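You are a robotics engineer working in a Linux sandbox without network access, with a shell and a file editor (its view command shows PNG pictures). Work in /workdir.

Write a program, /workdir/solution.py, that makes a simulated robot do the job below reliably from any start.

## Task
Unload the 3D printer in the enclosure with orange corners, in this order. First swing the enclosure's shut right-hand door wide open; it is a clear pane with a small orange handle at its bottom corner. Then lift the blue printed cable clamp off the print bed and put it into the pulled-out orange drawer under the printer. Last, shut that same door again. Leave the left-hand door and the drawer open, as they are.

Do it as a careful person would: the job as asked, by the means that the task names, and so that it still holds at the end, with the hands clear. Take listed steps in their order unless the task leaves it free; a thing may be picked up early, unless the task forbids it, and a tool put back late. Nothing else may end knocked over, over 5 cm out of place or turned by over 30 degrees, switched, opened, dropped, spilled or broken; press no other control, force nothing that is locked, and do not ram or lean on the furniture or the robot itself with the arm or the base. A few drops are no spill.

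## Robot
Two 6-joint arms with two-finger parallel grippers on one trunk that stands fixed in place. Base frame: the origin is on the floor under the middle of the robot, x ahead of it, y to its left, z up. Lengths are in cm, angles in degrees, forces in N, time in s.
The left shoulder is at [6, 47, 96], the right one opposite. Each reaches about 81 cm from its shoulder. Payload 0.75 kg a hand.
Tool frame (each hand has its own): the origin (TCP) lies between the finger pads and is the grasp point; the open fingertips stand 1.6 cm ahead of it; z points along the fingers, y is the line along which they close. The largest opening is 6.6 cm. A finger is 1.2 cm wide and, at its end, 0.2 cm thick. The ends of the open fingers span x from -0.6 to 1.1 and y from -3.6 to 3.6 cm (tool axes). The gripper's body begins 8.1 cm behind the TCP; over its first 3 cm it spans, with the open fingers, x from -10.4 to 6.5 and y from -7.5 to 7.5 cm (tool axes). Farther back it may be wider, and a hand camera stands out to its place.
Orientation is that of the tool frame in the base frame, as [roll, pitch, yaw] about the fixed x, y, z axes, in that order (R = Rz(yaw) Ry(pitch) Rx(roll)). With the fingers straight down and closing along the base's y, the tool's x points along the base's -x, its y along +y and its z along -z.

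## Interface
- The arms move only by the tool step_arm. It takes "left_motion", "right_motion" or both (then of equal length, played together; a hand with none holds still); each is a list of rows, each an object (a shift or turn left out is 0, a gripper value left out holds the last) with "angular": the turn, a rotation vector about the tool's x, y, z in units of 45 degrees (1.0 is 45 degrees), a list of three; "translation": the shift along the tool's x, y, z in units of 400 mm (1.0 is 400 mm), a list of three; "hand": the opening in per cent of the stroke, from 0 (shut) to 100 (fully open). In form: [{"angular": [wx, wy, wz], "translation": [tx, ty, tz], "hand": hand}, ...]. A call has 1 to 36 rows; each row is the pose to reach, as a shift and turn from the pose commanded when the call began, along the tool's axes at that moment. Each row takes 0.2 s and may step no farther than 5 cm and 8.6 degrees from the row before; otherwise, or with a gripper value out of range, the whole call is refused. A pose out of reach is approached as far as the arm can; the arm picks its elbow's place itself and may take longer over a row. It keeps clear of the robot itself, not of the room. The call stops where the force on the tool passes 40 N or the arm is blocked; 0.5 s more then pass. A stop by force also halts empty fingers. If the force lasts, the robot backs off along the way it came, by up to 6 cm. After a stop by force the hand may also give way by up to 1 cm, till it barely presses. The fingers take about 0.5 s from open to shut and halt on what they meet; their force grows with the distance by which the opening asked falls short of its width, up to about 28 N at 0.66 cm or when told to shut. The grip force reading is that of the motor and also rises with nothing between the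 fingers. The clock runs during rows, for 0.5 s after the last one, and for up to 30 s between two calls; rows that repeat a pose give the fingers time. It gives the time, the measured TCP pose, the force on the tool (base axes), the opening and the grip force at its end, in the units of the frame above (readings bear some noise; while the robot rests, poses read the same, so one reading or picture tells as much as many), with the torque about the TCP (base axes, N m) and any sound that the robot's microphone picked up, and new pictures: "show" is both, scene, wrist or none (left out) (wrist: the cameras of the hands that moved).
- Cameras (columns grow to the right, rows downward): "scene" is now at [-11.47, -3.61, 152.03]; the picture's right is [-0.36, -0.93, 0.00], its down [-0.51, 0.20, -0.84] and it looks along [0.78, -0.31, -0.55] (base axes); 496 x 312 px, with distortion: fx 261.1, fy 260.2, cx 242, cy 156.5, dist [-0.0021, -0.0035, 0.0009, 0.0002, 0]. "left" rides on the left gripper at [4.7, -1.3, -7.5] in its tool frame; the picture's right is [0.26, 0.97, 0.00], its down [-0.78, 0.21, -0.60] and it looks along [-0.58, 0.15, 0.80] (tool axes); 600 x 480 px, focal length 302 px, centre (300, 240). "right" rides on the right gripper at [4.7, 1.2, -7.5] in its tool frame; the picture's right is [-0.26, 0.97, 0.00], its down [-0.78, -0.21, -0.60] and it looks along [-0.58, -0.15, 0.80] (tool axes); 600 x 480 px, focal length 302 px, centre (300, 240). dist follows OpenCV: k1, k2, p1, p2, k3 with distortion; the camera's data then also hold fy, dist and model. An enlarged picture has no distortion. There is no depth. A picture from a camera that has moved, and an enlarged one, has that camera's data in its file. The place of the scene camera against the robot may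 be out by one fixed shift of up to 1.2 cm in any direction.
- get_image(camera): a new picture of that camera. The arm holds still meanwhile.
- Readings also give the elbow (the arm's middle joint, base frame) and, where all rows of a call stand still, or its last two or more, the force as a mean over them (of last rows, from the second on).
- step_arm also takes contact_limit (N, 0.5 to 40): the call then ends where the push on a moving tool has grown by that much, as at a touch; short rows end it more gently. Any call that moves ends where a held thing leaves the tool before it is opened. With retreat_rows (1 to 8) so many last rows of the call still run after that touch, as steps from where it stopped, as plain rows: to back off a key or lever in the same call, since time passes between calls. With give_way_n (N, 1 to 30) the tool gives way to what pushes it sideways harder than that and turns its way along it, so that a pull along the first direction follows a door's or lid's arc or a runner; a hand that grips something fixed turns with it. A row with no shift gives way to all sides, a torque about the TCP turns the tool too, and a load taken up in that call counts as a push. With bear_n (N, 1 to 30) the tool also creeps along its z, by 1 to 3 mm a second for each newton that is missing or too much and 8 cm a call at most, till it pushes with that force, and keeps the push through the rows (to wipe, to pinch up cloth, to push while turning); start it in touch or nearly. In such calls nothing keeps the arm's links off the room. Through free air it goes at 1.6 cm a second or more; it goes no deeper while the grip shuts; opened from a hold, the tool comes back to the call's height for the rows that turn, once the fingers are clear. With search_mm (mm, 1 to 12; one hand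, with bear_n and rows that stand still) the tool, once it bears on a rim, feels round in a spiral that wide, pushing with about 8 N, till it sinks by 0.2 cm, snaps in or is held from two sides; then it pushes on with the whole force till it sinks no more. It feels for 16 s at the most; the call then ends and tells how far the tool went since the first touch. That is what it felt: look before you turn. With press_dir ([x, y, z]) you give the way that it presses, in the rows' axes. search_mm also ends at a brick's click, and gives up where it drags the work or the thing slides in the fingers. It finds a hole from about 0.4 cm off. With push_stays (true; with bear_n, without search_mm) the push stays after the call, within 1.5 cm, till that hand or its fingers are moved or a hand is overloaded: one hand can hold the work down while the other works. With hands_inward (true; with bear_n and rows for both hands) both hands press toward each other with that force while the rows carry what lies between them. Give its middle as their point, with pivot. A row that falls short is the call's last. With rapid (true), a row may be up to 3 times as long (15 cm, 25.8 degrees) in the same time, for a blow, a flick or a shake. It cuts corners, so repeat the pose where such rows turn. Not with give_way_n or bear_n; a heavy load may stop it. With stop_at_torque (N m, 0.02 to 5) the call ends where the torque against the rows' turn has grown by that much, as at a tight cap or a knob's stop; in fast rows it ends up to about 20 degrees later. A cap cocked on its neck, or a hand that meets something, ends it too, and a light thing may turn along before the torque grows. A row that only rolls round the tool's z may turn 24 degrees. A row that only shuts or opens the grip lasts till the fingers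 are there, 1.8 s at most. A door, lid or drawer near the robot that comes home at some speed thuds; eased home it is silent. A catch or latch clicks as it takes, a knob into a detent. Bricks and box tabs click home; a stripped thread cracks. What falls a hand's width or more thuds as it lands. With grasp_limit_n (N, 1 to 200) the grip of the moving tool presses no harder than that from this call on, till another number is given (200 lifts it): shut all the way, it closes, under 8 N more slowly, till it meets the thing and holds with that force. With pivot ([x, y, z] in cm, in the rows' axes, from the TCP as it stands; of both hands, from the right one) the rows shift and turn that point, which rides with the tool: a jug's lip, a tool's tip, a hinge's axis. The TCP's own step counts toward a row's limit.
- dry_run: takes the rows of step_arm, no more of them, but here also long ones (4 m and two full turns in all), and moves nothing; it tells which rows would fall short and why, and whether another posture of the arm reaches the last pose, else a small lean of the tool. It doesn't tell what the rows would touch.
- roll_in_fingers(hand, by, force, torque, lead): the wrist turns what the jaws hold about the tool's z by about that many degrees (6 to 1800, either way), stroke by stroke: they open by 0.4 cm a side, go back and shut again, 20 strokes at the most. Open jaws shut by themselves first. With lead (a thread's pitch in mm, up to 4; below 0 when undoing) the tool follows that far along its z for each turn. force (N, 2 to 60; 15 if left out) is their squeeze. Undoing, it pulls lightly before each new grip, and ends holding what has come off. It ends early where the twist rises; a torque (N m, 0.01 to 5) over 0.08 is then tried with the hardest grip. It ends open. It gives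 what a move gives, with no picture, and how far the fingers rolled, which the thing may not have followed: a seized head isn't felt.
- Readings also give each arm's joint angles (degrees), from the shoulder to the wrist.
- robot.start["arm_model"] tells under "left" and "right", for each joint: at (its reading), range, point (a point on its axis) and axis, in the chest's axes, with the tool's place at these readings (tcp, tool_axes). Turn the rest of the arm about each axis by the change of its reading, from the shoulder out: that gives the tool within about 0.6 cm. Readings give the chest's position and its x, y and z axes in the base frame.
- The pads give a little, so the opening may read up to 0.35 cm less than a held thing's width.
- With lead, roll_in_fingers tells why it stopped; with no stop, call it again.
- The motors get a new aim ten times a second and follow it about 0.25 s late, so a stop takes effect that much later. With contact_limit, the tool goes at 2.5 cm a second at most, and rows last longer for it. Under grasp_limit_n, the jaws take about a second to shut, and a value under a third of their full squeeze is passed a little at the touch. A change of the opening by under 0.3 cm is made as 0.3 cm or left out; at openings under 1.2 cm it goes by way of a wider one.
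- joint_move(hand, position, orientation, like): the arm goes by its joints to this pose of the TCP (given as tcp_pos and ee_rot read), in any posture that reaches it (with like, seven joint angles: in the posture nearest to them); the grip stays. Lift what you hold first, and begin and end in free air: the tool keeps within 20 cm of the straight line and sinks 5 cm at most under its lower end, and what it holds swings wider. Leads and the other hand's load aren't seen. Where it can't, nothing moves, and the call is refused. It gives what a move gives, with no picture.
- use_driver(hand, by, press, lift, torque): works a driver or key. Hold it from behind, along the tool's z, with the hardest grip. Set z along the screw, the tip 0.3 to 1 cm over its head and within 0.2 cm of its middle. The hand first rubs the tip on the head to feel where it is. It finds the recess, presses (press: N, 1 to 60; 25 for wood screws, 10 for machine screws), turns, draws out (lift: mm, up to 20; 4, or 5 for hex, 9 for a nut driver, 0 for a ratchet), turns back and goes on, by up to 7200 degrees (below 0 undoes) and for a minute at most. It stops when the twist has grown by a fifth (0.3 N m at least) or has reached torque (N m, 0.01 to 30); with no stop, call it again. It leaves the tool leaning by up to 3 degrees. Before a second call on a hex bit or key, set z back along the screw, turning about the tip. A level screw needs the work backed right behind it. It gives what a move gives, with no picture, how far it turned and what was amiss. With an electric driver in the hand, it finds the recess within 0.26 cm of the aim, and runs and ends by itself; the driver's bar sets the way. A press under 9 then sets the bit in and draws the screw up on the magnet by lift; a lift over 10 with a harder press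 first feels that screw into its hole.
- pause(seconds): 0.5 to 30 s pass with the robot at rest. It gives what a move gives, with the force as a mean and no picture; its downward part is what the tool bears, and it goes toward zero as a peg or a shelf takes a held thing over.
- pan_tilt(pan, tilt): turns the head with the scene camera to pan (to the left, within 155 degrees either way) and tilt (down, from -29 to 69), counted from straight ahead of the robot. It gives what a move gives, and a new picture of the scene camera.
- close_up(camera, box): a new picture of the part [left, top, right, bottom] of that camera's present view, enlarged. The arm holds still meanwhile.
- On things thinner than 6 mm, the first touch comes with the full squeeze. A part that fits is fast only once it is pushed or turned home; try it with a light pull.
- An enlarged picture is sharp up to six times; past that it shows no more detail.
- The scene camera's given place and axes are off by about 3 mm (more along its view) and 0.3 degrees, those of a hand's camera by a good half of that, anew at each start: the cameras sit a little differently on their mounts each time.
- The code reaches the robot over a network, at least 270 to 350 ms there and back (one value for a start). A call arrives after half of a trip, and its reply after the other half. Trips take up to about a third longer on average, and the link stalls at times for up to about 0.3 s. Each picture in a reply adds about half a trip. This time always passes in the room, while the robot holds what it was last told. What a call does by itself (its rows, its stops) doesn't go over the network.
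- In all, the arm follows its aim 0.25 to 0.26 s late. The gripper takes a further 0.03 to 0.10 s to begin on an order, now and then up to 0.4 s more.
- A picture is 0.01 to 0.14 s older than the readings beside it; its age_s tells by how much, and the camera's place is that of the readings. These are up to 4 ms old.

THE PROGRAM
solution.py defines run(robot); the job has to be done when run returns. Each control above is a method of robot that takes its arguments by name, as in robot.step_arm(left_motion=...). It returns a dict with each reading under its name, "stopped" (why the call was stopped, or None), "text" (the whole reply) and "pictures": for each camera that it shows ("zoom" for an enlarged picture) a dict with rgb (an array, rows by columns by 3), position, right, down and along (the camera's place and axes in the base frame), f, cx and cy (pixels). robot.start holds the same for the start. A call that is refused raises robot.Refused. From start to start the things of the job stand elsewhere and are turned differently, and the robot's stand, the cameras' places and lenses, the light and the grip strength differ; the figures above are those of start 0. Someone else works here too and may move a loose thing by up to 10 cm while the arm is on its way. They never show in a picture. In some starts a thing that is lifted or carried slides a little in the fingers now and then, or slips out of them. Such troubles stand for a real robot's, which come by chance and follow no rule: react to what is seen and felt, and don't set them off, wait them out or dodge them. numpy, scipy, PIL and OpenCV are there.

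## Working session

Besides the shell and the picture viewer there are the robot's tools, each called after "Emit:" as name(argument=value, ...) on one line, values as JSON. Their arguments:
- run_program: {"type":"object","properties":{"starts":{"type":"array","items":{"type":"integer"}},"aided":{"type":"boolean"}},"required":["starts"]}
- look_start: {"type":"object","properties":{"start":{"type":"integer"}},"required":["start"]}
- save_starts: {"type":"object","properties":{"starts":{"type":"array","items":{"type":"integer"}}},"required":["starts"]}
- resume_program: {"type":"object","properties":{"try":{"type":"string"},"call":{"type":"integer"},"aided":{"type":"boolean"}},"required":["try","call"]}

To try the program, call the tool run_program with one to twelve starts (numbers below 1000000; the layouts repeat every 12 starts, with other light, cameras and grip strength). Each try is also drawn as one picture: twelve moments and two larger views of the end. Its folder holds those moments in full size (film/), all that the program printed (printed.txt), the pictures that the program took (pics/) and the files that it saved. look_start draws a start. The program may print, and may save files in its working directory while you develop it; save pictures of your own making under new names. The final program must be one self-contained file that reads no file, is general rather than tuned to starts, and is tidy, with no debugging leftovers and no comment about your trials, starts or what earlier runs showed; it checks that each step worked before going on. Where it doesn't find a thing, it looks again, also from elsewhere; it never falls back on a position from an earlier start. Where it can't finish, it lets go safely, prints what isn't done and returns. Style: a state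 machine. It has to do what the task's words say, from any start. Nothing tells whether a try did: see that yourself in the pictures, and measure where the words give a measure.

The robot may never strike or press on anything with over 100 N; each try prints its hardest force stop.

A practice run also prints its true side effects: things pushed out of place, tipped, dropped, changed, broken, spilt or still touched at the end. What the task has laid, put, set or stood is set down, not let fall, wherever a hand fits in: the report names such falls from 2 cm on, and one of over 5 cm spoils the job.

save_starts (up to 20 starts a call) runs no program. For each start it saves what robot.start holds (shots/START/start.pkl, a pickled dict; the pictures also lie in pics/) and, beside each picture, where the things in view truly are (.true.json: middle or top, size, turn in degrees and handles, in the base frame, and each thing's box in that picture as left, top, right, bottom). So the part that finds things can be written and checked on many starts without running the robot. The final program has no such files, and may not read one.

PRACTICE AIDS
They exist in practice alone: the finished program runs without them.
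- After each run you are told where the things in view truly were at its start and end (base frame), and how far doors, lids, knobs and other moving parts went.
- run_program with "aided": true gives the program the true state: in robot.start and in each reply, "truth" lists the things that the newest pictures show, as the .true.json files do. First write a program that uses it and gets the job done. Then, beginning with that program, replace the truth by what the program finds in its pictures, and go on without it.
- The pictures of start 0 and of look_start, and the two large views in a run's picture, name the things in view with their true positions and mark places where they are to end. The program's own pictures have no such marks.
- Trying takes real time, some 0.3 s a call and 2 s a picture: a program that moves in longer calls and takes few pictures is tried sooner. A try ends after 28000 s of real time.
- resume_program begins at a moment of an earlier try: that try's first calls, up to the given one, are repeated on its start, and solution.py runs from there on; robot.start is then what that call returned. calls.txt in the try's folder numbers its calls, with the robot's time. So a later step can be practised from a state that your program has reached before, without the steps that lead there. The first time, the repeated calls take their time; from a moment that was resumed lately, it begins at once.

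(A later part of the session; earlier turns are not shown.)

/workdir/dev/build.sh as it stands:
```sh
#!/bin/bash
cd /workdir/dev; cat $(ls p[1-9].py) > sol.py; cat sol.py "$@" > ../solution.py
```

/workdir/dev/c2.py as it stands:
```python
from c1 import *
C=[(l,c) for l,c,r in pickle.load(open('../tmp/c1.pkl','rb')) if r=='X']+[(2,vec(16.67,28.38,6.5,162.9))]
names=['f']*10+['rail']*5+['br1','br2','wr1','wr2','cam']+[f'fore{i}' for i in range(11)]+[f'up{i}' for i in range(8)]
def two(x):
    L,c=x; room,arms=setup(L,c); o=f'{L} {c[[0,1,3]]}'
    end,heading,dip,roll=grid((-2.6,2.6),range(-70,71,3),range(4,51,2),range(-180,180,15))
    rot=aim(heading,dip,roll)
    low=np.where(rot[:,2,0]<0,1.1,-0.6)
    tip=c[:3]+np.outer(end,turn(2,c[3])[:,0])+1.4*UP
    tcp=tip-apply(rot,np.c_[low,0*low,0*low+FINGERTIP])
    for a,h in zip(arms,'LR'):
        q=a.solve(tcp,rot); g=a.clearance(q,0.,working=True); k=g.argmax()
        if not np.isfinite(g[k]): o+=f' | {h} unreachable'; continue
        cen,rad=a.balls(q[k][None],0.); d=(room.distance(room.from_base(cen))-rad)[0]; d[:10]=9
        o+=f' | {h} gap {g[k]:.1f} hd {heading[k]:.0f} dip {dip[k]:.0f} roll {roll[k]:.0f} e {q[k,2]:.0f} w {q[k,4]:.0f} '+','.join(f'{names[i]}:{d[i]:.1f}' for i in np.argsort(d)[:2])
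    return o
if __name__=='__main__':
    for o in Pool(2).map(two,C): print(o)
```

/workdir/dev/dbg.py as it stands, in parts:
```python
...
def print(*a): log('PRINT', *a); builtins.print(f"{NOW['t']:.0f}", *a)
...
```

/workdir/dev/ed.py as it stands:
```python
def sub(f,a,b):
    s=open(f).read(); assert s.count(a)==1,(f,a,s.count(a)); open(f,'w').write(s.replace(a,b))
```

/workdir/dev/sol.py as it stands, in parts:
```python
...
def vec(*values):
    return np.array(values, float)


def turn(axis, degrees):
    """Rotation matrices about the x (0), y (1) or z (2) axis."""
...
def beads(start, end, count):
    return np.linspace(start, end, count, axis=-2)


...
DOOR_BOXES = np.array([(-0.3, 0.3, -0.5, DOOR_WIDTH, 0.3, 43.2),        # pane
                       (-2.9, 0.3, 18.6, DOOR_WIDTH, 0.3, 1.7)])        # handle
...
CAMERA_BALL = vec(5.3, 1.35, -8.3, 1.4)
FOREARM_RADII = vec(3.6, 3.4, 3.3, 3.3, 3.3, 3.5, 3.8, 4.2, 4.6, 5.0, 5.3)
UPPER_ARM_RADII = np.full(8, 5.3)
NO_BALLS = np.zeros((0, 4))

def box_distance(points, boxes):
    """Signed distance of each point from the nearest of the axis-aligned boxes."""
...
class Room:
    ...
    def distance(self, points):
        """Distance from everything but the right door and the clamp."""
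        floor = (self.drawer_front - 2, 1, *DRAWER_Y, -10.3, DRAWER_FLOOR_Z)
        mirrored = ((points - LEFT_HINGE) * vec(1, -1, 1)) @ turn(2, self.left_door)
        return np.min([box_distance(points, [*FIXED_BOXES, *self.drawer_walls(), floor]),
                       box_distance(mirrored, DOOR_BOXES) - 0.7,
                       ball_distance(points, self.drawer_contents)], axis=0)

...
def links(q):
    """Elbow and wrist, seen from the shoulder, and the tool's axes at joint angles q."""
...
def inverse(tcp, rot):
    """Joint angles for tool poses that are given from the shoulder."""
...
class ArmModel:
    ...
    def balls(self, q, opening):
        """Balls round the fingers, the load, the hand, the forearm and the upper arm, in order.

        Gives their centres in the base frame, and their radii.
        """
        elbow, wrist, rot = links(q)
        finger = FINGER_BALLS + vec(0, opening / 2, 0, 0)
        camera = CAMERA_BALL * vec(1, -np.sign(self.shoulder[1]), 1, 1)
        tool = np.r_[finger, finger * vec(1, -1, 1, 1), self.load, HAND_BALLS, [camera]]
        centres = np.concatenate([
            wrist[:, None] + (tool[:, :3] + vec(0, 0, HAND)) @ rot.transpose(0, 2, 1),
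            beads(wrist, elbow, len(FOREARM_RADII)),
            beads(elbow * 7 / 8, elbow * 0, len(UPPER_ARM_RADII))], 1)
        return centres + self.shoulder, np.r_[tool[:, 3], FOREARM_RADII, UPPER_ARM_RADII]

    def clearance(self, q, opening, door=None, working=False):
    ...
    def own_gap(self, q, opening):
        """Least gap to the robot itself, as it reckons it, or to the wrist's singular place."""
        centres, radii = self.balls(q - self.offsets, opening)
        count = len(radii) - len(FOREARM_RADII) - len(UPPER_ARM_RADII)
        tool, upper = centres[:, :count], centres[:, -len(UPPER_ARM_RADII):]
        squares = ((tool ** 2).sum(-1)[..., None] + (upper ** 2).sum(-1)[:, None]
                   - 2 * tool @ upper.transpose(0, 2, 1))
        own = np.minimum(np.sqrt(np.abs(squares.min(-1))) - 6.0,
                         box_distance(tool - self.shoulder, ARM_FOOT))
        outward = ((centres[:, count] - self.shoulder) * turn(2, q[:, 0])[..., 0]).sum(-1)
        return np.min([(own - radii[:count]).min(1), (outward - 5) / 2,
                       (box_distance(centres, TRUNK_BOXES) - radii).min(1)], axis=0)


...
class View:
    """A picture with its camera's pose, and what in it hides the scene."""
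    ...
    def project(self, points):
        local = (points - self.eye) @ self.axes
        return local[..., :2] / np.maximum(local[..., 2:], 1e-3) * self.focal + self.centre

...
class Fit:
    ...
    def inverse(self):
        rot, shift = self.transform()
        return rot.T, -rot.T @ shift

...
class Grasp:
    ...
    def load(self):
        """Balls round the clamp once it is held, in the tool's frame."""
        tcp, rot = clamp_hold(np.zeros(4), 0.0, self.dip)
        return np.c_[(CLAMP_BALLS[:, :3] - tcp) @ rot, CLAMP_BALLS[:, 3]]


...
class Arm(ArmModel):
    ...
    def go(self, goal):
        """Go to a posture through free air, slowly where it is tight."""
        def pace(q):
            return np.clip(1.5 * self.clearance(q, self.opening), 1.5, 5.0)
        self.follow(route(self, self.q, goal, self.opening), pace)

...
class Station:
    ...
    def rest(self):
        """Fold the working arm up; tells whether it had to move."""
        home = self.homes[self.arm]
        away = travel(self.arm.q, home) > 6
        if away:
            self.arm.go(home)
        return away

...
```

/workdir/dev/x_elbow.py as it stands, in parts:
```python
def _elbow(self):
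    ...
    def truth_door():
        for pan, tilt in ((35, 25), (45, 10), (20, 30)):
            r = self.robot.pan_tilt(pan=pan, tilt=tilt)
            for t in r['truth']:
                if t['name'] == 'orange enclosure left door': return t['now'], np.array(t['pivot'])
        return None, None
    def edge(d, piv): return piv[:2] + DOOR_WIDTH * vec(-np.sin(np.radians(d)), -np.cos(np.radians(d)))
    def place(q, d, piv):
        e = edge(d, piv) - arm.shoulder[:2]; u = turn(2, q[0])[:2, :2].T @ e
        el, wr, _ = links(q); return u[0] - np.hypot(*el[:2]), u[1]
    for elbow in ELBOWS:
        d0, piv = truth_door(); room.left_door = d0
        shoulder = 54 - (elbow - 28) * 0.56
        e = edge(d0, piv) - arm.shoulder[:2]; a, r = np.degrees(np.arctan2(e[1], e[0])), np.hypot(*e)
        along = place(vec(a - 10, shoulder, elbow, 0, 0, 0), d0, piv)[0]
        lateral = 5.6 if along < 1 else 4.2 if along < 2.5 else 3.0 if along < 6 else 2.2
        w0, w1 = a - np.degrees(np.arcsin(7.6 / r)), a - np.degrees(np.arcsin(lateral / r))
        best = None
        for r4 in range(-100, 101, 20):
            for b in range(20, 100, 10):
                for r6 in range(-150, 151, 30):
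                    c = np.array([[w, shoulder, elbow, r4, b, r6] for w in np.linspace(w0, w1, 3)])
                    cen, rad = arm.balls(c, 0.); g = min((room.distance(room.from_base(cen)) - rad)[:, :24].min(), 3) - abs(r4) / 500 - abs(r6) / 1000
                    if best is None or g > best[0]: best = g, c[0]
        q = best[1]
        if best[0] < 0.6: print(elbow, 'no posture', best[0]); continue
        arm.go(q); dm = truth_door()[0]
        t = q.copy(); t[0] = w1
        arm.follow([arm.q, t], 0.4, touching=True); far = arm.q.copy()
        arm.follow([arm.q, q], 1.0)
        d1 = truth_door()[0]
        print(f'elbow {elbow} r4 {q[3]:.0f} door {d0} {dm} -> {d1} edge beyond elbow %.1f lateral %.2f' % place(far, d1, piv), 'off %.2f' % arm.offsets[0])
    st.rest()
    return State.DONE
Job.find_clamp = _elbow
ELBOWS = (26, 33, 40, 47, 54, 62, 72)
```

Emit:
run_program(starts=[314,312], aided=true)

```text
start 314: the program crashed; ended at 147 s after 53 calls; force stops 0; side effects: none; picture: runs/047_start314/film.png
truly, at the start (base frame, cm): orange enclosure right door middle [49.4, -8.9, 114.6], turned to 0.0 degrees (shut 0.0, open 130.0); blue cable clamp middle [58.0, 8.4, 100.5], turned -108.0 degrees; orange tool drawer middle [45.3, -7.4, 84.0], slid to 13.0 (shut 0.0, open 16.0); orange enclosure left door middle [39.1, 27.4, 114.6], turned to 105.0 degrees (shut 0.0, open 130.0); orange enclosure power button middle [49.0, 27.7, 97.9], slid to -0.0 (shut 0.0, open 0.3); black enclosure left door middle [44.3, -51.1, 123.0], turned to 99.0 degrees (shut 0.0, open 130.0); hex key middle [41.0, -7.2, 83.3], turned -86.0 degrees; stubby screwdriver middle [47.5, -7.2, 84.7], turned -95.0 degrees; orange enclosure printer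 dial middle [52.7, 8.4, 96.9], turned to -50.0 degrees (shut -50.0, open 50.0); black enclosure power button middle [53.6, -50.0, 102.6], slid to -0.0 (shut 0.0, open 0.3); pink nozzle label middle [56.4, -47.4, 136.6], turned -90.0 degrees; textured steel sheet middle [65.2, -0.1, 99.5], turned -90.0 degrees; orange enclosure print bed middle [66.0, -0.1, 98.9], slid to -15.0 (shut -15.0, open 5.0)
truly, at the end (base frame, cm): orange enclosure right door middle [40.9, -26.1, 114.6], turned to 127.5 degrees (shut 0.0, open 130.0); blue cable clamp middle [58.0, 8.4, 100.5], turned -108.0 degrees; orange tool drawer middle [45.3, -7.4, 84.0], slid to 13.0 (shut 0.0, open 16.0); orange enclosure printer start key middle [53.6, -3.8, 97.4], slid to -0.0 (shut 0.0, open 0.2); orange enclosure printer stop key middle [52.1, -3.8, 95.8], slid to -0.0 (shut 0.0, open 0.2); textured steel sheet middle [65.2, -0.1, 99.5], turned -90.0 degrees; orange enclosure print bed middle [66.0, -0.1, 98.9], slid to -15.0 (shut -15.0, open 5.0); orange enclosure printer dial middle [52.7, 8.4, 96.9], turned to -50.0 degrees (shut -50.0, open 50.0); stubby screwdriver middle [47.5, -7.2, 84.7], turned -95.0 degrees; black enclosure left door middle [44.3, -51.1, 123.0], turned to 99.0 degrees (shut 0.0, open 130.0); hex key middle [41.0, -7.2, 83.3], turned -86.0 degrees; orange enclosure print head middle [75.8, -7.8, 125.2], slid to 7.8 (shut -11.0, open 11.0); 0.4 mm nozzle case lid middle [53.9, 7.4, 84.6], turned to -0.0 degrees (shut 0.0, open 150.0); filament feed tube middle [75.3, -15.2, 129.8]; orange nozzle drawer middle [58.3, 10.5, 84.0], slid to 0.0 (shut 0.0, open 16.0); black enclosure power button middle [53.6, -50.0, 102.6], slid to -0.0 (shut 0.0, open 0.3)
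truly, parts that move: orange enclosure right door turns from 0 (shut) to 130 (open) degrees: 0 at the start, 0 to 127.5 on the way, 127.5 at the end; orange tool drawer slides from 0 (shut) to 160 (open) mm: 130 at the start, 130 to 130 on the way, 130 at the end; orange enclosure left door turns from 0 (shut) to 130 (open) degrees: 105 at the start, 105 to 105 on the way, 105 at the end; orange enclosure power button slides from 0 (shut) to 3 (open) mm: -0 at the start, -0 to -0 on the way, -0 at the end; black enclosure left door turns from 0 (shut) to 130 (open) degrees: 99 at the start, 99 to 99 on the way, 99 at the end; orange enclosure printer dial turns from -50 (shut) to 50 (open) degrees: -50 at the start, -50 to -50 on the way, -50 at the end; black enclosure power button slides from 0 (shut) to 3 (open) mm: -0 at the start, -0 to -0 on the way, -0 at the end; orange enclosure print bed slides from -150 (shut) to 50 (open) mm: -150 at the start, -150 to -150 on the way, -150 at the end
AttributeError: 'NoneType' object has no attribute 'radians'

The above exception was the direct cause of the following exception:

Traceback (most recent call last):
  File "solution.py", line 1858, in run
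    try: _run(Spy(robot))
         ~~~~^^^^^^^^^^^^
  File "solution.py", line 1784, in run
    state = job.step(state)
  File "solution.py", line 1854, in step
    return _step(self, state)
  File "solution.py", line 1513, in step
    return getattr(self, state.name.lower())()
           ~~~~~~~~~~~~~~~~~~~~~~~~~~~~~~~~~^^
  File "solution.py", line 1906, in _elbow
    print(f'elbow {elbow} r4 {q[3]:.0f} door {d0} {dm} -> {d1} edge beyond elbow %.1f lateral %.2f' % place(far, d1, piv), 'off %.2f' % arm.offsets[0])
                                                                                                      ~~~~~^^^^^^^^^^^^^^
  File "solution.py", line 1883, in place
    e = edge(d, piv) - arm.shoulder[:2]; u = turn(2, q[0])[:2, :2].T @ e
        ~~~~^^^^^^^^
  File "solution.py", line 1881, in edge
    def edge(d, piv): return piv[:2] + DOOR_WIDTH * vec(-np.sin(np.radians(d)), -np.cos(np.radians(d)))
                                                                ~~~~~~~~~~^^^
TypeError: loop of ufunc does not support argument 0 of type NoneType which has no callable radians method

start 312: the program crashed; ended at 150 s after 53 calls; force stops 2, the hardest at 40 N; side effects: none; picture: runs/047_start312/film.png
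truly, at the start (base frame, cm): orange enclosure right door middle [54.4, -8.9, 114.6], turned to 0.0 degrees (shut 0.0, open 130.0); blue cable clamp middle [63.0, 4.1, 100.5], turned -105.0 degrees; orange tool drawer middle [50.3, -7.4, 84.0], slid to 13.0 (shut 0.0, open 16.0); orange enclosure left door middle [44.1, 27.4, 114.6], turned to 105.0 degrees (shut 0.0, open 130.0); orange enclosure printer dial middle [57.7, 8.4, 96.9], turned to -50.0 degrees (shut -50.0, open 50.0); orange enclosure printer stop key middle [57.1, -3.8, 95.8], slid to -0.0 (shut 0.0, open 0.2); orange enclosure printer start key middle [58.6, -3.8, 97.4], slid to -0.0 (shut 0.0, open 0.2); hex key middle [46.0, -7.2, 83.3], turned -86.0 degrees; black enclosure left door middle [49.3, -51.1, 123.0], turned to 99.0 degrees (shut 0.0, open 130.0); orange enclosure power button middle [54.0, 27.7, 97.9], slid to -0.0 (shut 0.0, open 0.3); stubby screwdriver middle [52.5, -7.2, 84.7], turned -95.0 degrees; black enclosure power button middle [58.6, -50.0, 102.6], slid to -0.0 (shut 0.0, open 0.3)
truly, at the end (base frame, cm): orange enclosure right door middle [46.0, -26.2, 114.6], turned to 127.9 degrees (shut 0.0, open 130.0); blue cable clamp middle [63.0, 4.1, 100.5], turned -105.0 degrees; orange tool drawer middle [50.3, -7.4, 84.0], slid to 13.0 (shut 0.0, open 16.0); orange enclosure printer start key middle [58.6, -3.8, 97.4], slid to -0.0 (shut 0.0, open 0.2); orange enclosure printer stop key middle [57.1, -3.8, 95.8], slid to -0.0 (shut 0.0, open 0.2); textured steel sheet middle [70.2, -0.1, 99.5], turned -90.0 degrees; orange enclosure print bed middle [71.0, -0.1, 98.9], slid to -15.0 (shut -15.0, open 5.0); orange enclosure printer dial middle [57.7, 8.4, 96.9],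 turned to -50.0 degrees (shut -50.0, open 50.0); stubby screwdriver middle [52.5, -7.2, 84.7], turned -95.0 degrees; orange enclosure print head middle [80.8, -7.8, 125.2], slid to 7.8 (shut -11.0, open 11.0); 0.4 mm nozzle case lid middle [58.9, 7.4, 84.6], turned to -0.0 degrees (shut 0.0, open 150.0); hex key middle [46.0, -7.2, 83.3], turned -86.0 degrees; filament feed tube middle [80.3, -15.2, 129.8]; black enclosure left door middle [49.3, -51.1, 123.0], turned to 99.0 degrees (shut 0.0, open 130.0); orange nozzle drawer middle [63.3, 10.5, 84.0], slid to 0.0 (shut 0.0, open 16.0); 0.25 mm nozzle case lid middle [58.9, 14.0, 84.6], turned to -0.0 degrees (shut 0.0, open 150.0)
truly, parts that move: orange enclosure right door turns from 0 (shut) to 130 (open) degrees: 0 at the start, 0 to 127.9 on the way, 127.9 at the end; orange tool drawer slides from 0 (shut) to 160 (open) mm: 130 at the start, 130 to 130 on the way, 130 at the end; orange enclosure left door turns from 0 (shut) to 130 (open) degrees: 105 at the start, 105 to 105 on the way, 105 at the end; orange enclosure printer dial turns from -50 (shut) to 50 (open) degrees: -50 at the start, -50 to -50 on the way, -50 at the end; orange enclosure printer stop key slides from 0 (shut) to 2 (open) mm: -0 at the start, -0 to -0 on the way, -0 at the end; orange enclosure printer start key slides from 0 (shut) to 2 (open) mm: -0 at the start, -0 to -0 on the way, -0 at the end; black enclosure left door turns from 0 (shut) to 130 (open) degrees: 99 at the start, 99 to 99 on the way, 99 at the end; orange enclosure power button slides from 0 (shut) to 3 (open) mm: -0 at the start, -0 to -0 on the way, -0 at the end
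AttributeError: 'NoneType' object has no attribute 'radians'

The above exception was the direct cause of the following exception:

Traceback (most recent call last):
  File "solution.py", line 1858, in run
    try: _run(Spy(robot))
         ~~~~^^^^^^^^^^^^
  File "solution.py", line 1784, in run
    state = job.step(state)
  File "solution.py", line 1854, in step
    return _step(self, state)
  File "solution.py", line 1513, in step
    return getattr(self, state.name.lower())()
           ~~~~~~~~~~~~~~~~~~~~~~~~~~~~~~~~~^^
  File "solution.py", line 1906, in _elbow
    print(f'elbow {elbow} r4 {q[3]:.0f} door {d0} {dm} -> {d1} edge beyond elbow %.1f lateral %.2f' % place(far, d1, piv), 'off %.2f' % arm.offsets[0])
                                                                                                      ~~~~~^^^^^^^^^^^^^^
  File "solution.py", line 1883, in place
    e = edge(d, piv) - arm.shoulder[:2]; u = turn(2, q[0])[:2, :2].T @ e
        ~~~~^^^^^^^^
  File "solution.py", line 1881, in edge
    def edge(d, piv): return piv[:2] + DOOR_WIDTH * vec(-np.sin(np.radians(d)), -np.cos(np.radians(d)))
                                                                ~~~~~~~~~~^^^
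TypeError: loop of ufunc does not support argument 0 of type NoneType which has no callable radians method
```

```bash
cd /workdir/dev; python - <<'E'
from ed import sub
sub('x_elbow.py',"((35, 25), (45, 10), (20, 30))","((5, 33), (25, 30), (40, 20))")
sub('x_elbow.py',"arm.go(q); dm = truth_door()[0]","arm.go(q); dm = ''")
sub('x_elbow.py',"        d1 = truth_door()[0]\n","        room.left_door += 3; st.rest(); d1 = truth_door()[0]\n        if d1 is None: print('unseen'); break\n")
sub('x_elbow.py',"    for elbow in ELBOWS:\n","    st.rest()\n    for elbow in ELBOWS:\n")
E
./build.sh dbg.py x_elbow.py
```

```text
(no output)
```

Emit:
run_program(starts=[314,312], aided=true)

```text
start 314: the program ran to its end; ended at 267 s after 80 calls; force stops 0; side effects: tower a left door was changed; picture: runs/048_start314/film.png
truly, at the start (base frame, cm): orange enclosure right door middle [49.4, -8.9, 114.6], turned to 0.0 degrees (shut 0.0, open 130.0); blue cable clamp middle [58.0, 8.4, 100.5], turned -108.0 degrees; orange tool drawer middle [45.3, -7.4, 84.0], slid to 13.0 (shut 0.0, open 16.0); orange enclosure left door middle [39.1, 27.4, 114.6], turned to 105.0 degrees (shut 0.0, open 130.0); orange enclosure power button middle [49.0, 27.7, 97.9], slid to -0.0 (shut 0.0, open 0.3); black enclosure left door middle [44.3, -51.1, 123.0], turned to 99.0 degrees (shut 0.0, open 130.0); hex key middle [41.0, -7.2, 83.3], turned -86.0 degrees; stubby screwdriver middle [47.5, -7.2, 84.7], turned -95.0 degrees; orange enclosure printer dial middle [52.7, 8.4, 96.9], turned to -50.0 degrees (shut -50.0, open 50.0); black enclosure power button middle [53.6, -50.0, 102.6], slid to -0.0 (shut 0.0, open 0.3); pink nozzle label middle [56.4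, -47.4, 136.6], turned -90.0 degrees; textured steel sheet middle [65.2, -0.1, 99.5], turned -90.0 degrees; orange enclosure print bed middle [66.0, -0.1, 98.9], slid to -15.0 (shut -15.0, open 5.0)
truly, at the end (base frame, cm): orange enclosure right door middle [40.9, -26.1, 114.6], turned to 127.4 degrees (shut 0.0, open 130.0); blue cable clamp middle [58.0, 8.4, 100.5], turned -108.0 degrees; orange tool drawer middle [45.3, -7.4, 84.0], slid to 13.0 (shut 0.0, open 16.0); black enclosure left door middle [44.3, -51.1, 123.0], turned to 99.0 degrees (shut 0.0, open 130.0); orange enclosure left door middle [40.0, 29.7, 114.6], turned to 118.6 degrees (shut 0.0, open 130.0); black enclosure power button middle [53.6, -50.0, 102.6], slid to -0.0 (shut 0.0, open 0.3); orange enclosure power button middle [49.0, 27.7, 97.9], slid to -0.0 (shut 0.0, open 0.3); pink nozzle label middle [56.4, -47.4, 136.6], turned -90.0 degrees; black enclosure printer dial middle [56.8, -69.8, 101.4], turned to -50.0 degrees (shut -50.0, open 50.0)
truly, parts that move: orange enclosure right door turns from 0 (shut) to 130 (open) degrees: 0 at the start, 0 to 127.4 on the way, 127.4 at the end; orange tool drawer slides from 0 (shut) to 160 (open) mm: 130 at the start, 130 to 130 on the way, 130 at the end; orange enclosure left door turns from 0 (shut) to 130 (open) degrees: 105 at the start, 105 to 118.6 on the way, 118.6 at the end; orange enclosure power button slides from 0 (shut) to 3 (open) mm: -0 at the start, -0 to -0 on the way, -0 at the end; black enclosure left door turns from 0 (shut) to 130 (open) degrees: 99 at the start, 99 to 99 on the way, 99 at the end; orange enclosure printer dial turns from -50 (shut) to 50 (open) degrees: -50 at the start, -50 to -50 on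 the way, -50 at the end; black enclosure power button slides from 0 (shut) to 3 (open) mm: -0 at the start, -0 to -0 on the way, -0 at the end; orange enclosure print bed slides from -150 (shut) to 50 (open) mm: -150 at the start, -150 to -150 on the way, -150 at the end
168 elbow 26 r4 0 door 105.0  -> 107.3 edge beyond elbow -1.0 lateral 6.42 off -0.01
198 elbow 33 r4 0 door 107.3  -> 110.1 edge beyond elbow -0.8 lateral 6.45 off -0.01
229 elbow 40 r4 0 door 110.1  -> 112.5 edge beyond elbow 0.2 lateral 6.49 off -0.01
261 elbow 47 r4 0 door 112.5  -> 118.6 edge beyond elbow 0.8 lateral 6.44 off -0.01
262 54 no posture -0.3388121604919432
265 62 no posture -0.4442360877990721
267 72 no posture -1.8112386226654054

start 312: the program ran to its end; ended at 347 s after 100 calls; force stops 14, the hardest at 40 N; side effects: none; picture: runs/048_start312/film.png
truly, at the start (base frame, cm): orange enclosure right door middle [54.4, -8.9, 114.6], turned to 0.0 degrees (shut 0.0, open 130.0); blue cable clamp middle [63.0, 4.1, 100.5], turned -105.0 degrees; orange tool drawer middle [50.3, -7.4, 84.0], slid to 13.0 (shut 0.0, open 16.0); orange enclosure left door middle [44.1, 27.4, 114.6], turned to 105.0 degrees (shut 0.0, open 130.0); orange enclosure printer dial middle [57.7, 8.4, 96.9], turned to -50.0 degrees (shut -50.0, open 50.0); orange enclosure printer stop key middle [57.1, -3.8, 95.8], slid to -0.0 (shut 0.0, open 0.2); orange enclosure printer start key middle [58.6, -3.8, 97.4], slid to -0.0 (shut 0.0, open 0.2); hex key middle [46.0, -7.2, 83.3], turned -86.0 degrees; black enclosure left door middle [49.3, -51.1, 123.0], turned to 99.0 degrees (shut 0.0, open 130.0); orange enclosure power button middle [54.0, 27.7, 97.9], slid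 to -0.0 (shut 0.0, open 0.3); stubby screwdriver middle [52.5, -7.2, 84.7], turned -95.0 degrees; black enclosure power button middle [58.6, -50.0, 102.6], slid to -0.0 (shut 0.0, open 0.3)
truly, at the end (base frame, cm): orange enclosure right door middle [46.0, -26.2, 114.6], turned to 127.8 degrees (shut 0.0, open 130.0); blue cable clamp middle [63.0, 4.1, 100.5], turned -105.0 degrees; orange tool drawer middle [50.3, -7.4, 84.0], slid to 13.0 (shut 0.0, open 16.0); black enclosure left door middle [49.3, -51.1, 123.0], turned to 99.0 degrees (shut 0.0, open 130.0); orange enclosure left door middle [44.1, 27.6, 114.6], turned to 106.0 degrees (shut 0.0, open 130.0); black enclosure power button middle [58.6, -50.0, 102.6], slid to -0.0 (shut 0.0, open 0.3); orange enclosure power button middle [54.0, 27.7, 97.9], slid to -0.0 (shut 0.0, open 0.3)
truly, parts that move: orange enclosure right door turns from 0 (shut) to 130 (open) degrees: 0 at the start, 0 to 127.8 on the way, 127.8 at the end; orange tool drawer slides from 0 (shut) to 160 (open) mm: 130 at the start, 130 to 130 on the way, 130 at the end; orange enclosure left door turns from 0 (shut) to 130 (open) degrees: 105 at the start, 105 to 106 on the way, 106 at the end; orange enclosure printer dial turns from -50 (shut) to 50 (open) degrees: -50 at the start, -50 to -50 on the way, -50 at the end; orange enclosure printer stop key slides from 0 (shut) to 2 (open) mm: -0 at the start, -0 to -0 on the way, -0 at the end; orange enclosure printer start key slides from 0 (shut) to 2 (open) mm: -0 at the start, -0 to -0 on the way, -0 at the end; black enclosure left door turns from 0 (shut) to 130 (open) degrees: 99 at the start, 99 to 99 on the way, 99 at the end; orange enclosure power button slides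 from 0 (shut) to 3 (open) mm: -0 at the start, -0 to -0 on the way, -0 at the end
166 elbow 26 r4 0 door 105.0  -> 105.5 edge beyond elbow 3.7 lateral 3.49 off -0.32
210 elbow 33 r4 0 door 105.5  -> 106.0 edge beyond elbow 4.7 lateral 3.35 off -0.32
246 elbow 40 r4 0 door 106.0  -> 106.0 edge beyond elbow 5.7 lateral 3.06 off -0.32
283 elbow 47 r4 0 door 106.0  -> 106.0 edge beyond elbow 7.2 lateral 2.19 off -0.32
316 elbow 54 r4 0 door 106.0  -> 106.0 edge beyond elbow 7.9 lateral 2.13 off -0.32
345 elbow 62 r4 0 door 106.0  -> 106.0 edge beyond elbow 9.3 lateral 2.22 off -0.32
346 72 no posture 0.40859742164611834
```

```bash
cd /workdir; ls runs/048_start314/film runs/048_start314/pics | tr '\n' ' '; python - <<'E'
import cv2,glob,numpy as np
fs=sorted(glob.glob('runs/048_start314/film/*.png'))
print(cv2.imread(fs[0]).shape)
ims=[cv2.resize(cv2.imread(f),(600,int(600*cv2.imread(f).shape[0]/cv2.imread(f).shape[1]))) for f in fs[5:11]]
cv2.imwrite('tmp/a.png',np.vstack([np.hstack(ims[i:i+2]) for i in (0,2,4)]))
E
```

```text
runs/048_start314/film: 00_0s.png 01_21s.png 02_50s.png 03_78s.png 04_97s.png 05_137s.png 06_164s.png 07_195s.png 08_211s.png 09_230s.png 10_262s.png 11_267s.png  runs/048_start314/pics: 000_left.json 000_left.png 000_right.json 000_right.png 000_scene.json 000_scene.png 001_scene.json 001_scene.png 002_zoom.json 002_zoom.png 006_zoom.json 006_zoom.png 007_zoom.json 007_zoom.png 008_zoom.json 008_zoom.png 009_zoom.json 009_zoom.png 012_right.json 012_right.png 016_right.json 016_right.png 018_right.json 018_right.png 036_zoom.json 036_zoom.png 053_zoom.json 053_zoom.png 057_left.json 057_left.png 061_scene.json 061_scene.png 071_scene.json 071_scene.png 072_scene.json 072_scene.png 081_scene.json 081_scene.png 082_scene.json 082_scene.png 091_scene.json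 091_scene.png 092_scene.json 092_scene.png 101_scene.json 101_scene.png 102_scene.json 102_scene.png 103_scene.json 103_scene.png 104_scene.json 104_scene.png (400, 640, 3)
```

View /workdir/tmp/a.png

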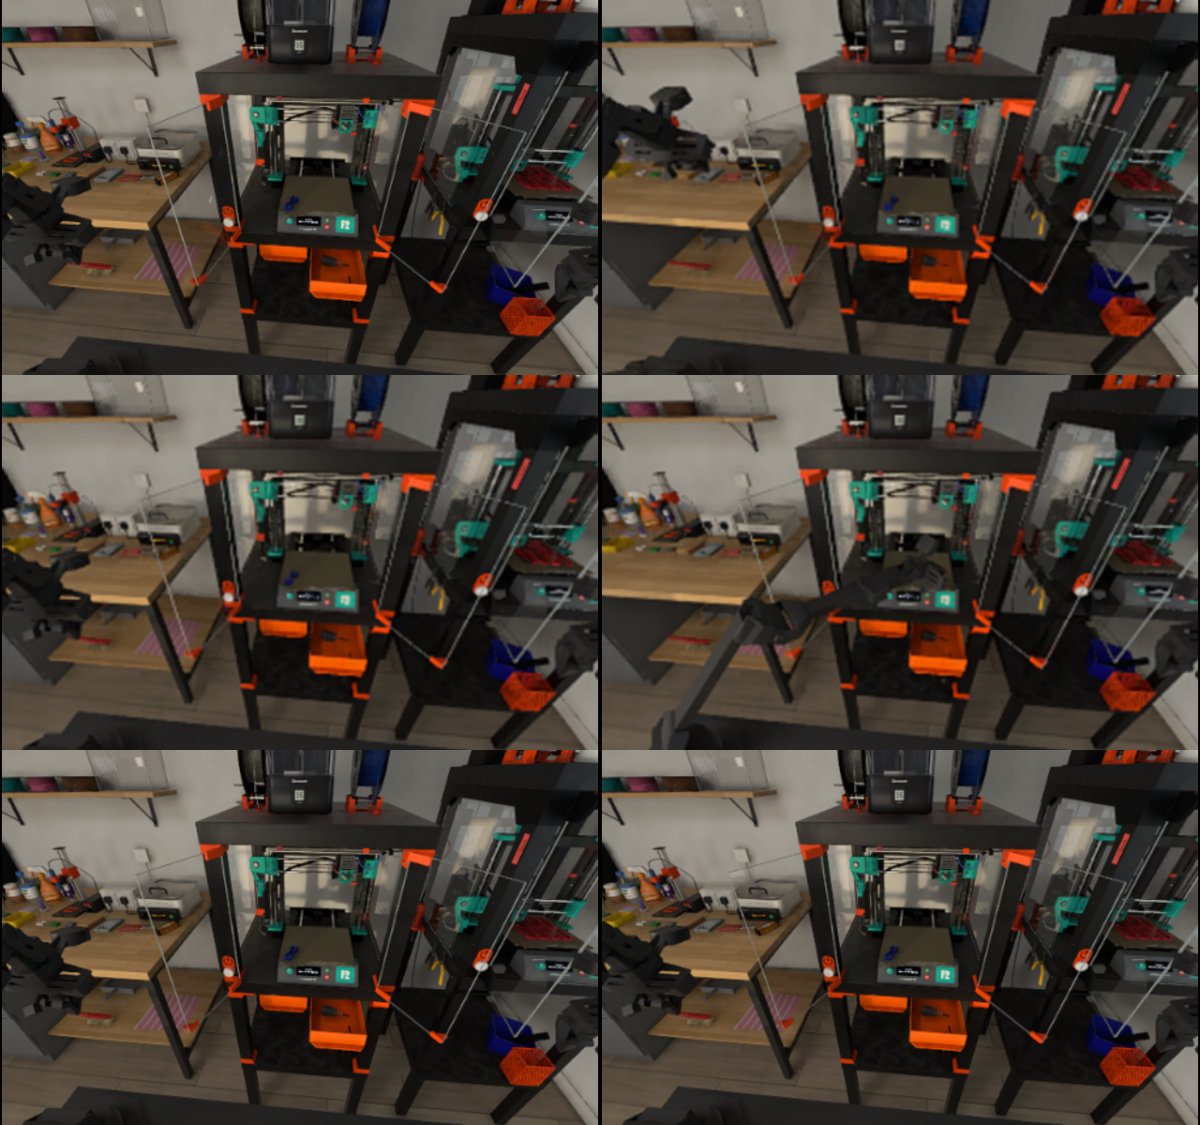

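```bash
cd /workdir; awk '$2>205 && $2<232' runs/048_start314/calls.txt; cat > solution.py <<'E'
import pickle, numpy as np
def run(robot):
    e = np.array(robot.start['left_elbow']); out = dict(start={k: v for k, v in robot.start.items() if k != 'pictures'})
    p = robot.pan_tilt(pan=42.0, tilt=42.0)['pictures']['scene']
    d = e - p['position']; u = np.array([d @ p['right'], d @ p['down']]) / (d @ p['along']) * p['f'] + [p['cx'], p['cy']]
    out['zoom'] = robot.close_up(camera='scene', box=[int(u[0]-110), int(max(u[1]-80,0)), int(u[0]+110), int(min(u[1]+90,311))])['pictures']['zoom']
    pickle.dump(out, open('out.pkl', 'wb'))
E
```

```text
63 208.5 s step_arm
64 210.9 s step_arm
65 214.3 s step_arm
66 216.4 s step_arm
67 224.7 s step_arm
68 227.4 s step_arm
69 228.7 s pan_tilt
70 230.2 s pan_tilt
```

Emit:
resume_program(try="048_start314", call=65, aided=true)

```text
start 314: the program ran to its end; ended at 217 s after 2 calls; force stops 0; side effects: tower a left door is still touched; picture: runs/049_start314/film.png
truly, at the start (base frame, cm): orange enclosure right door middle [49.4, -8.9, 114.6], turned to 0.0 degrees (shut 0.0, open 130.0); blue cable clamp middle [58.0, 8.4, 100.5], turned -108.0 degrees; orange tool drawer middle [45.3, -7.4, 84.0], slid to 13.0 (shut 0.0, open 16.0); orange enclosure left door middle [39.1, 27.4, 114.6], turned to 105.0 degrees (shut 0.0, open 130.0); orange enclosure power button middle [49.0, 27.7, 97.9], slid to -0.0 (shut 0.0, open 0.3); black enclosure left door middle [44.3, -51.1, 123.0], turned to 99.0 degrees (shut 0.0, open 130.0); hex key middle [41.0, -7.2, 83.3], turned -86.0 degrees; stubby screwdriver middle [47.5, -7.2, 84.7], turned -95.0 degrees; orange enclosure printer dial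 middle [52.7, 8.4, 96.9], turned to -50.0 degrees (shut -50.0, open 50.0); black enclosure power button middle [53.6, -50.0, 102.6], slid to -0.0 (shut 0.0, open 0.3); pink nozzle label middle [56.4, -47.4, 136.6], turned -90.0 degrees; textured steel sheet middle [65.2, -0.1, 99.5], turned -90.0 degrees; orange enclosure print bed middle [66.0, -0.1, 98.9], slid to -15.0 (shut -15.0, open 5.0)
truly, at the end (base frame, cm): orange enclosure right door middle [40.9, -26.1, 114.6], turned to 127.4 degrees (shut 0.0, open 130.0); blue cable clamp middle [58.0, 8.4, 100.5], turned -108.0 degrees; orange tool drawer middle [45.3, -7.4, 84.0], slid to 13.0 (shut 0.0, open 16.0); orange enclosure printer start key middle [53.6, -3.8, 97.4], slid to -0.0 (shut 0.0, open 0.2); textured steel sheet middle [65.2, -0.1, 99.5], turned -90.0 degrees; orange enclosure print bed middle [66.0, -0.1, 98.9], slid to -15.0 (shut -15.0, open 5.0); orange enclosure printer stop key middle [52.1, -3.8, 95.8], slid to -0.0 (shut 0.0, open 0.2); orange enclosure printer dial middle [52.7, 8.4, 96.9], turned to -50.0 degrees (shut -50.0, open 50.0); orange enclosure print head middle [75.8, -7.8, 125.2], slid to 7.8 (shut -11.0, open 11.0); stubby screwdriver middle [47.5, -7.2, 84.7], turned -95.0 degrees; black enclosure left door middle [44.3, -51.1, 123.0], turned to 99.0 degrees (shut 0.0, open 130.0); orange nozzle drawer middle [58.3, 10.5, 84.0], slid to 0.0 (shut 0.0, open 16.0); orange enclosure printer gantry middle [79.2, 9.6, 123.0], slid to 19.0 (shut -0.6, open 19.0); print head cable middle [88.5, 5.9, 120.6]; black enclosure power button middle [53.6, -50.0, 102.6], slid to -0.0 (shut 0.0, open 0.3); orange enclosure left door middle [39.5, 28.7, 114.6], turned to 112.5 degrees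 (shut 0.0, open 130.0)
truly, parts that move: orange enclosure right door turns from 0 (shut) to 130 (open) degrees: 0 at the start, 0 to 127.4 on the way, 127.4 at the end; orange tool drawer slides from 0 (shut) to 160 (open) mm: 130 at the start, 130 to 130 on the way, 130 at the end; orange enclosure left door turns from 0 (shut) to 130 (open) degrees: 105 at the start, 105 to 112.5 on the way, 112.5 at the end; orange enclosure power button slides from 0 (shut) to 3 (open) mm: -0 at the start, -0 to -0 on the way, -0 at the end; black enclosure left door turns from 0 (shut) to 130 (open) degrees: 99 at the start, 99 to 99 on the way, 99 at the end; orange enclosure printer dial turns from -50 (shut) to 50 (open) degrees: -50 at the start, -50 to -50 on the way, -50 at the end; black enclosure power button slides from 0 (shut) to 3 (open) mm: -0 at the start, -0 to -0 on the way, -0 at the end; orange enclosure print bed slides from -150 (shut) to 50 (open) mm: -150 at the start, -150 to -150 on the way, -150 at the end
```

```bash
cd /workdir/dev; cat > c3.py <<'E'
from c1 import *
import cv2
o=pickle.load(open('../runs/049_start314/out.pkl','rb')); s=o['start']; v=View(o['zoom']); print(v.size,s['left_joint angles'])
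q=np.delete(s['left_joint angles'],2); sh=vec(6,47,96)
rot=Rotation.from_euler('xyz',s['left_ee_rot'],degrees=True).as_matrix(); q=inverse(np.array(s['left_tcp_pos'])-sh,rot); print(q)
el,wr,_=links(q); lat=turn(2,q[0])[:,1]
k=1100/v.size[0]; im=cv2.resize((255*(v.rgb[:,:,::-1]/255.)**.5).astype(np.uint8),None,fx=k,fy=k,interpolation=cv2.INTER_CUBIC)
def P(p): return tuple(np.round((v.project(p+sh)+.5)*k).astype(int).tolist())
for a in (-6.5,-5,-3.4,0,3.4,5,6.5): cv2.circle(im,P(el+a*lat),3,(0,255,255),-1)
for t in np.arange(3,31,3):
    for a in (-3,0,3): cv2.circle(im,P(el+(wr-el)*t/30+a*lat),2,(0,255,0),-1)
up=turn(2,q[0])@turn(1,q[1])
for t in np.arange(3,31,3):
    for a in (-3,0,3): cv2.circle(im,P(up@vec(0,a,t)),2,(255,128,0),-1)
cv2.imwrite('../tmp/a.png',im)
E
python c3.py
```

```text
[496. 312.] [45.0, 48.0, 0.0, 39.2, -5.4, 24.5, -3.8]
[-45.   48.   39.3   5.1  24.4   4. ]
```

View /workdir/tmp/a.png

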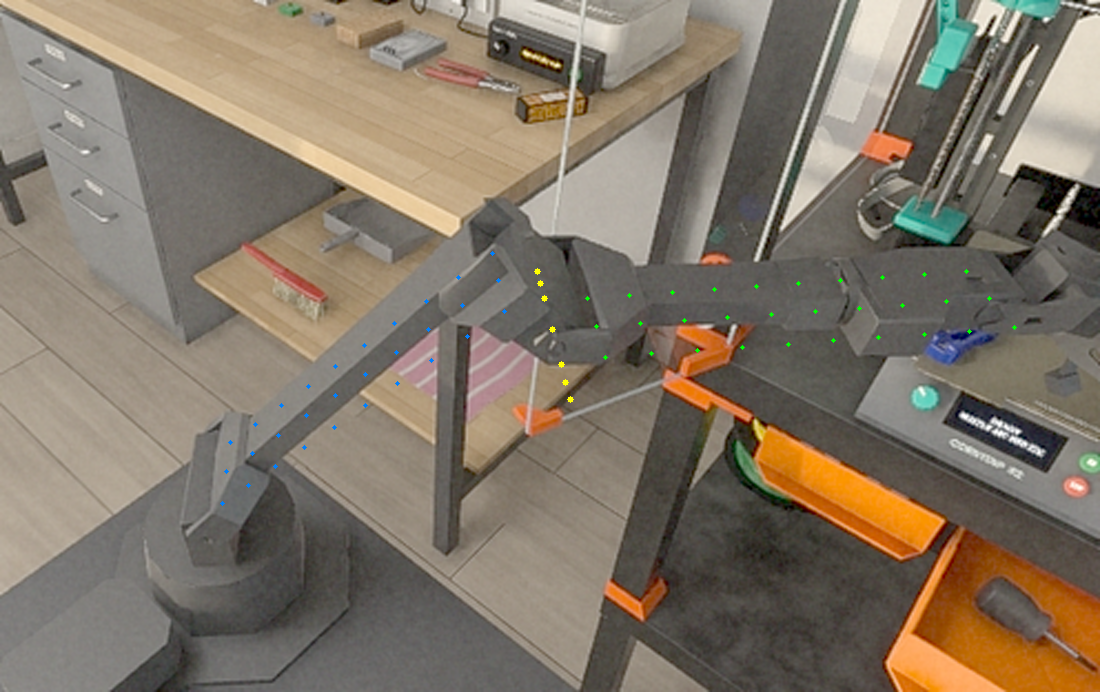

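```bash
cd /workdir/dev; cp sol.py sol_b.py; mkdir -p bak1; cp p?.py bak1/; cat > e52.py <<'E'
from ed import sub
sub('p1.py','''FOREARM_RADII = vec(3.6, 3.4, 3.3, 3.3, 3.3, 3.5, 3.8, 4.2, 4.6, 5.0, 5.3)
UPPER_ARM_RADII = np.full(8, 5.3)
''','''FOREARM_RADII = vec(3.6, 3.4, 3.3, 3.3, 3.3, 3.2, 3.0, 3.0, 3.1, 3.6, 3.7)
ELBOW_BALLS = np.array([(x, y, 30, 2.3) for x in (0, 3, 6) for y in (-4.1, 4.1)])
UPPER_ARM_RADII = np.full(8, 5.3)
''')
sub('p1.py','box_distance(mirrored, DOOR_BOXES) - 0.7','box_distance(mirrored, DOOR_BOXES) - 0.2')
sub('p1.py','''"""Balls round the fingers, the load, the hand, the forearm and the upper arm, in order.''','''"""Balls round the fingers, load, hand, forearm, elbow and upper arm, in that order.''')
sub('p1.py','''            beads(elbow * 7 / 8, elbow * 0, len(UPPER_ARM_RADII))], 1)
        return centres + self.shoulder, np.r_[tool[:, 3], FOREARM_RADII, UPPER_ARM_RADII]
''','''            ELBOW_BALLS[:, :3] @ turn(1, -q[:, 1]) @ turn(2, -q[:, 0]),
            beads(elbow * 7 / 8, elbow * 0, len(UPPER_ARM_RADII))], 1)
        radii = np.r_[tool[:, 3], FOREARM_RADII, ELBOW_BALLS[:, 3], UPPER_ARM_RADII]
        return centres + self.shoulder, radii
''')
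sub('p1.py','count = len(radii) - len(FOREARM_RADII) - len(UPPER_ARM_RADII)','count = len(radii) - len(FOREARM_RADII) - len(ELBOW_BALLS) - len(UPPER_ARM_RADII)')
E
PYTHONPATH=. python e52.py; ./build.sh dbg.py; python c1.py | head -12; sed -i "s/+\[f'up{i}'/+[f'elb{i}' for i in range(6)]+[f'up{i}'/" c2.py; python c2.py
```

```text
0 [  8.6  23.7   6.5 -15. ] ............rrrrrttttttt
1 [ 13.8  12.7   6.5 -50. ] ........................
2 [  8.6  28.    6.5 -18. ] ..........XXXXXrrrrttttt
3 [ 9.5 15.   6.5 47. ] ..........rrtttttttttttt
4 [ 17.1  28.    6.5 -64. ] .................ttttttt
5 [  6.5  26.    6.5 -37. ] .....Xrrtttttttttttttttt
6 [10.6 17.8  6.5 24. ] .............XXXrrrttttt
7 [ 10.8  21.3   6.5 116. ] .rrrtttttttttttttttttttt
8 [ 14.3  24.1   6.5 148. ] ..Xrrrrttttttttttttttttt
9 [14.4 16.3  6.5 13. ] .......................t
10 [ 11.   18.5   6.5 154. ] ........................
11 [14.3 21.8  6.5  0. ] ...............rtttttttt
2 [ 17.5  29.2 -14.9] | L gap -0.0 hd 8 dip 18 roll -30 e 56 w 52 elb5:-0.0,fore9:-0.0 | R unreachable
2 [ 17.3  29.8 -20.2] | L gap -0.1 hd 11 dip 20 roll -45 e 55 w 56 fore9:-0.1,elb5:-0.1 | R unreachable
2 [ 16.3  26.2 -22.4] | L gap 0.4 hd 2 dip 22 roll -45 e 56 w 48 elb5:0.4,fore9:0.4 | R gap 0.2 hd 38 dip 18 roll 30 e 23 w 25 cam:0.2,rail:0.4
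2 [ 16.6  26.2 -11.3] | L gap 0.3 hd -1 dip 20 roll -30 e 58 w 45 fore9:0.3,elb5:0.5 | R gap 0.2 hd 35 dip 18 roll 30 e 24 w 26 cam:0.2,rail:0.4
2 [ 16.9  27.5 -24. ] | L gap 0.1 hd 5 dip 18 roll -30 e 57 w 50 elb5:0.1,cam:0.2 | R unreachable
5 [ 15.8  24.4 -36. ] | L gap 0.3 hd -4 dip 20 roll -30 e 59 w 42 fore9:0.3,cam:0.6 | R gap 1.0 hd 35 dip 22 roll 30 e 23 w 31 cam:1.0,rail:1.1
6 [19.4 16.4 17.5] | L gap 0.6 hd -13 dip 24 roll -30 e 23 w 45 elb1:0.6,cam:1.3 | R gap 0.6 hd 17 dip 20 roll 30 e 24 w 38 cam:0.6,rail:0.8
6 [19.5 13.8 25.1] | L gap 0.5 hd -22 dip 20 roll -30 e 23 w 34 elb1:0.5,cam:0.6 | R gap 0.7 hd 11 dip 22 roll 30 e 30 w 42 cam:1.0,rail:1.1
6 [20.  16.9 21.5] | L gap 0.6 hd -10 dip 20 roll -30 e 24 w 43 cam:0.6,rail:0.8 | R gap 0.2 hd 20 dip 18 roll 30 e 26 w 33 cam:0.2,rail:0.4
8 [ 23.9  25.4 147. ] | L gap -2.7 hd -43 dip 22 roll -180 e 51 w 18 fore2:-2.7,fore3:-2.7 | R gap 1.0 hd 26 dip 22 roll 30 e 24 w 33 cam:1.0,rail:1.1
2 [ 16.7  28.4 162.9] | L gap 0.2 hd 5 dip 18 roll -30 e 60 w 50 fore9:0.2,cam:0.2 | R unreachable
```

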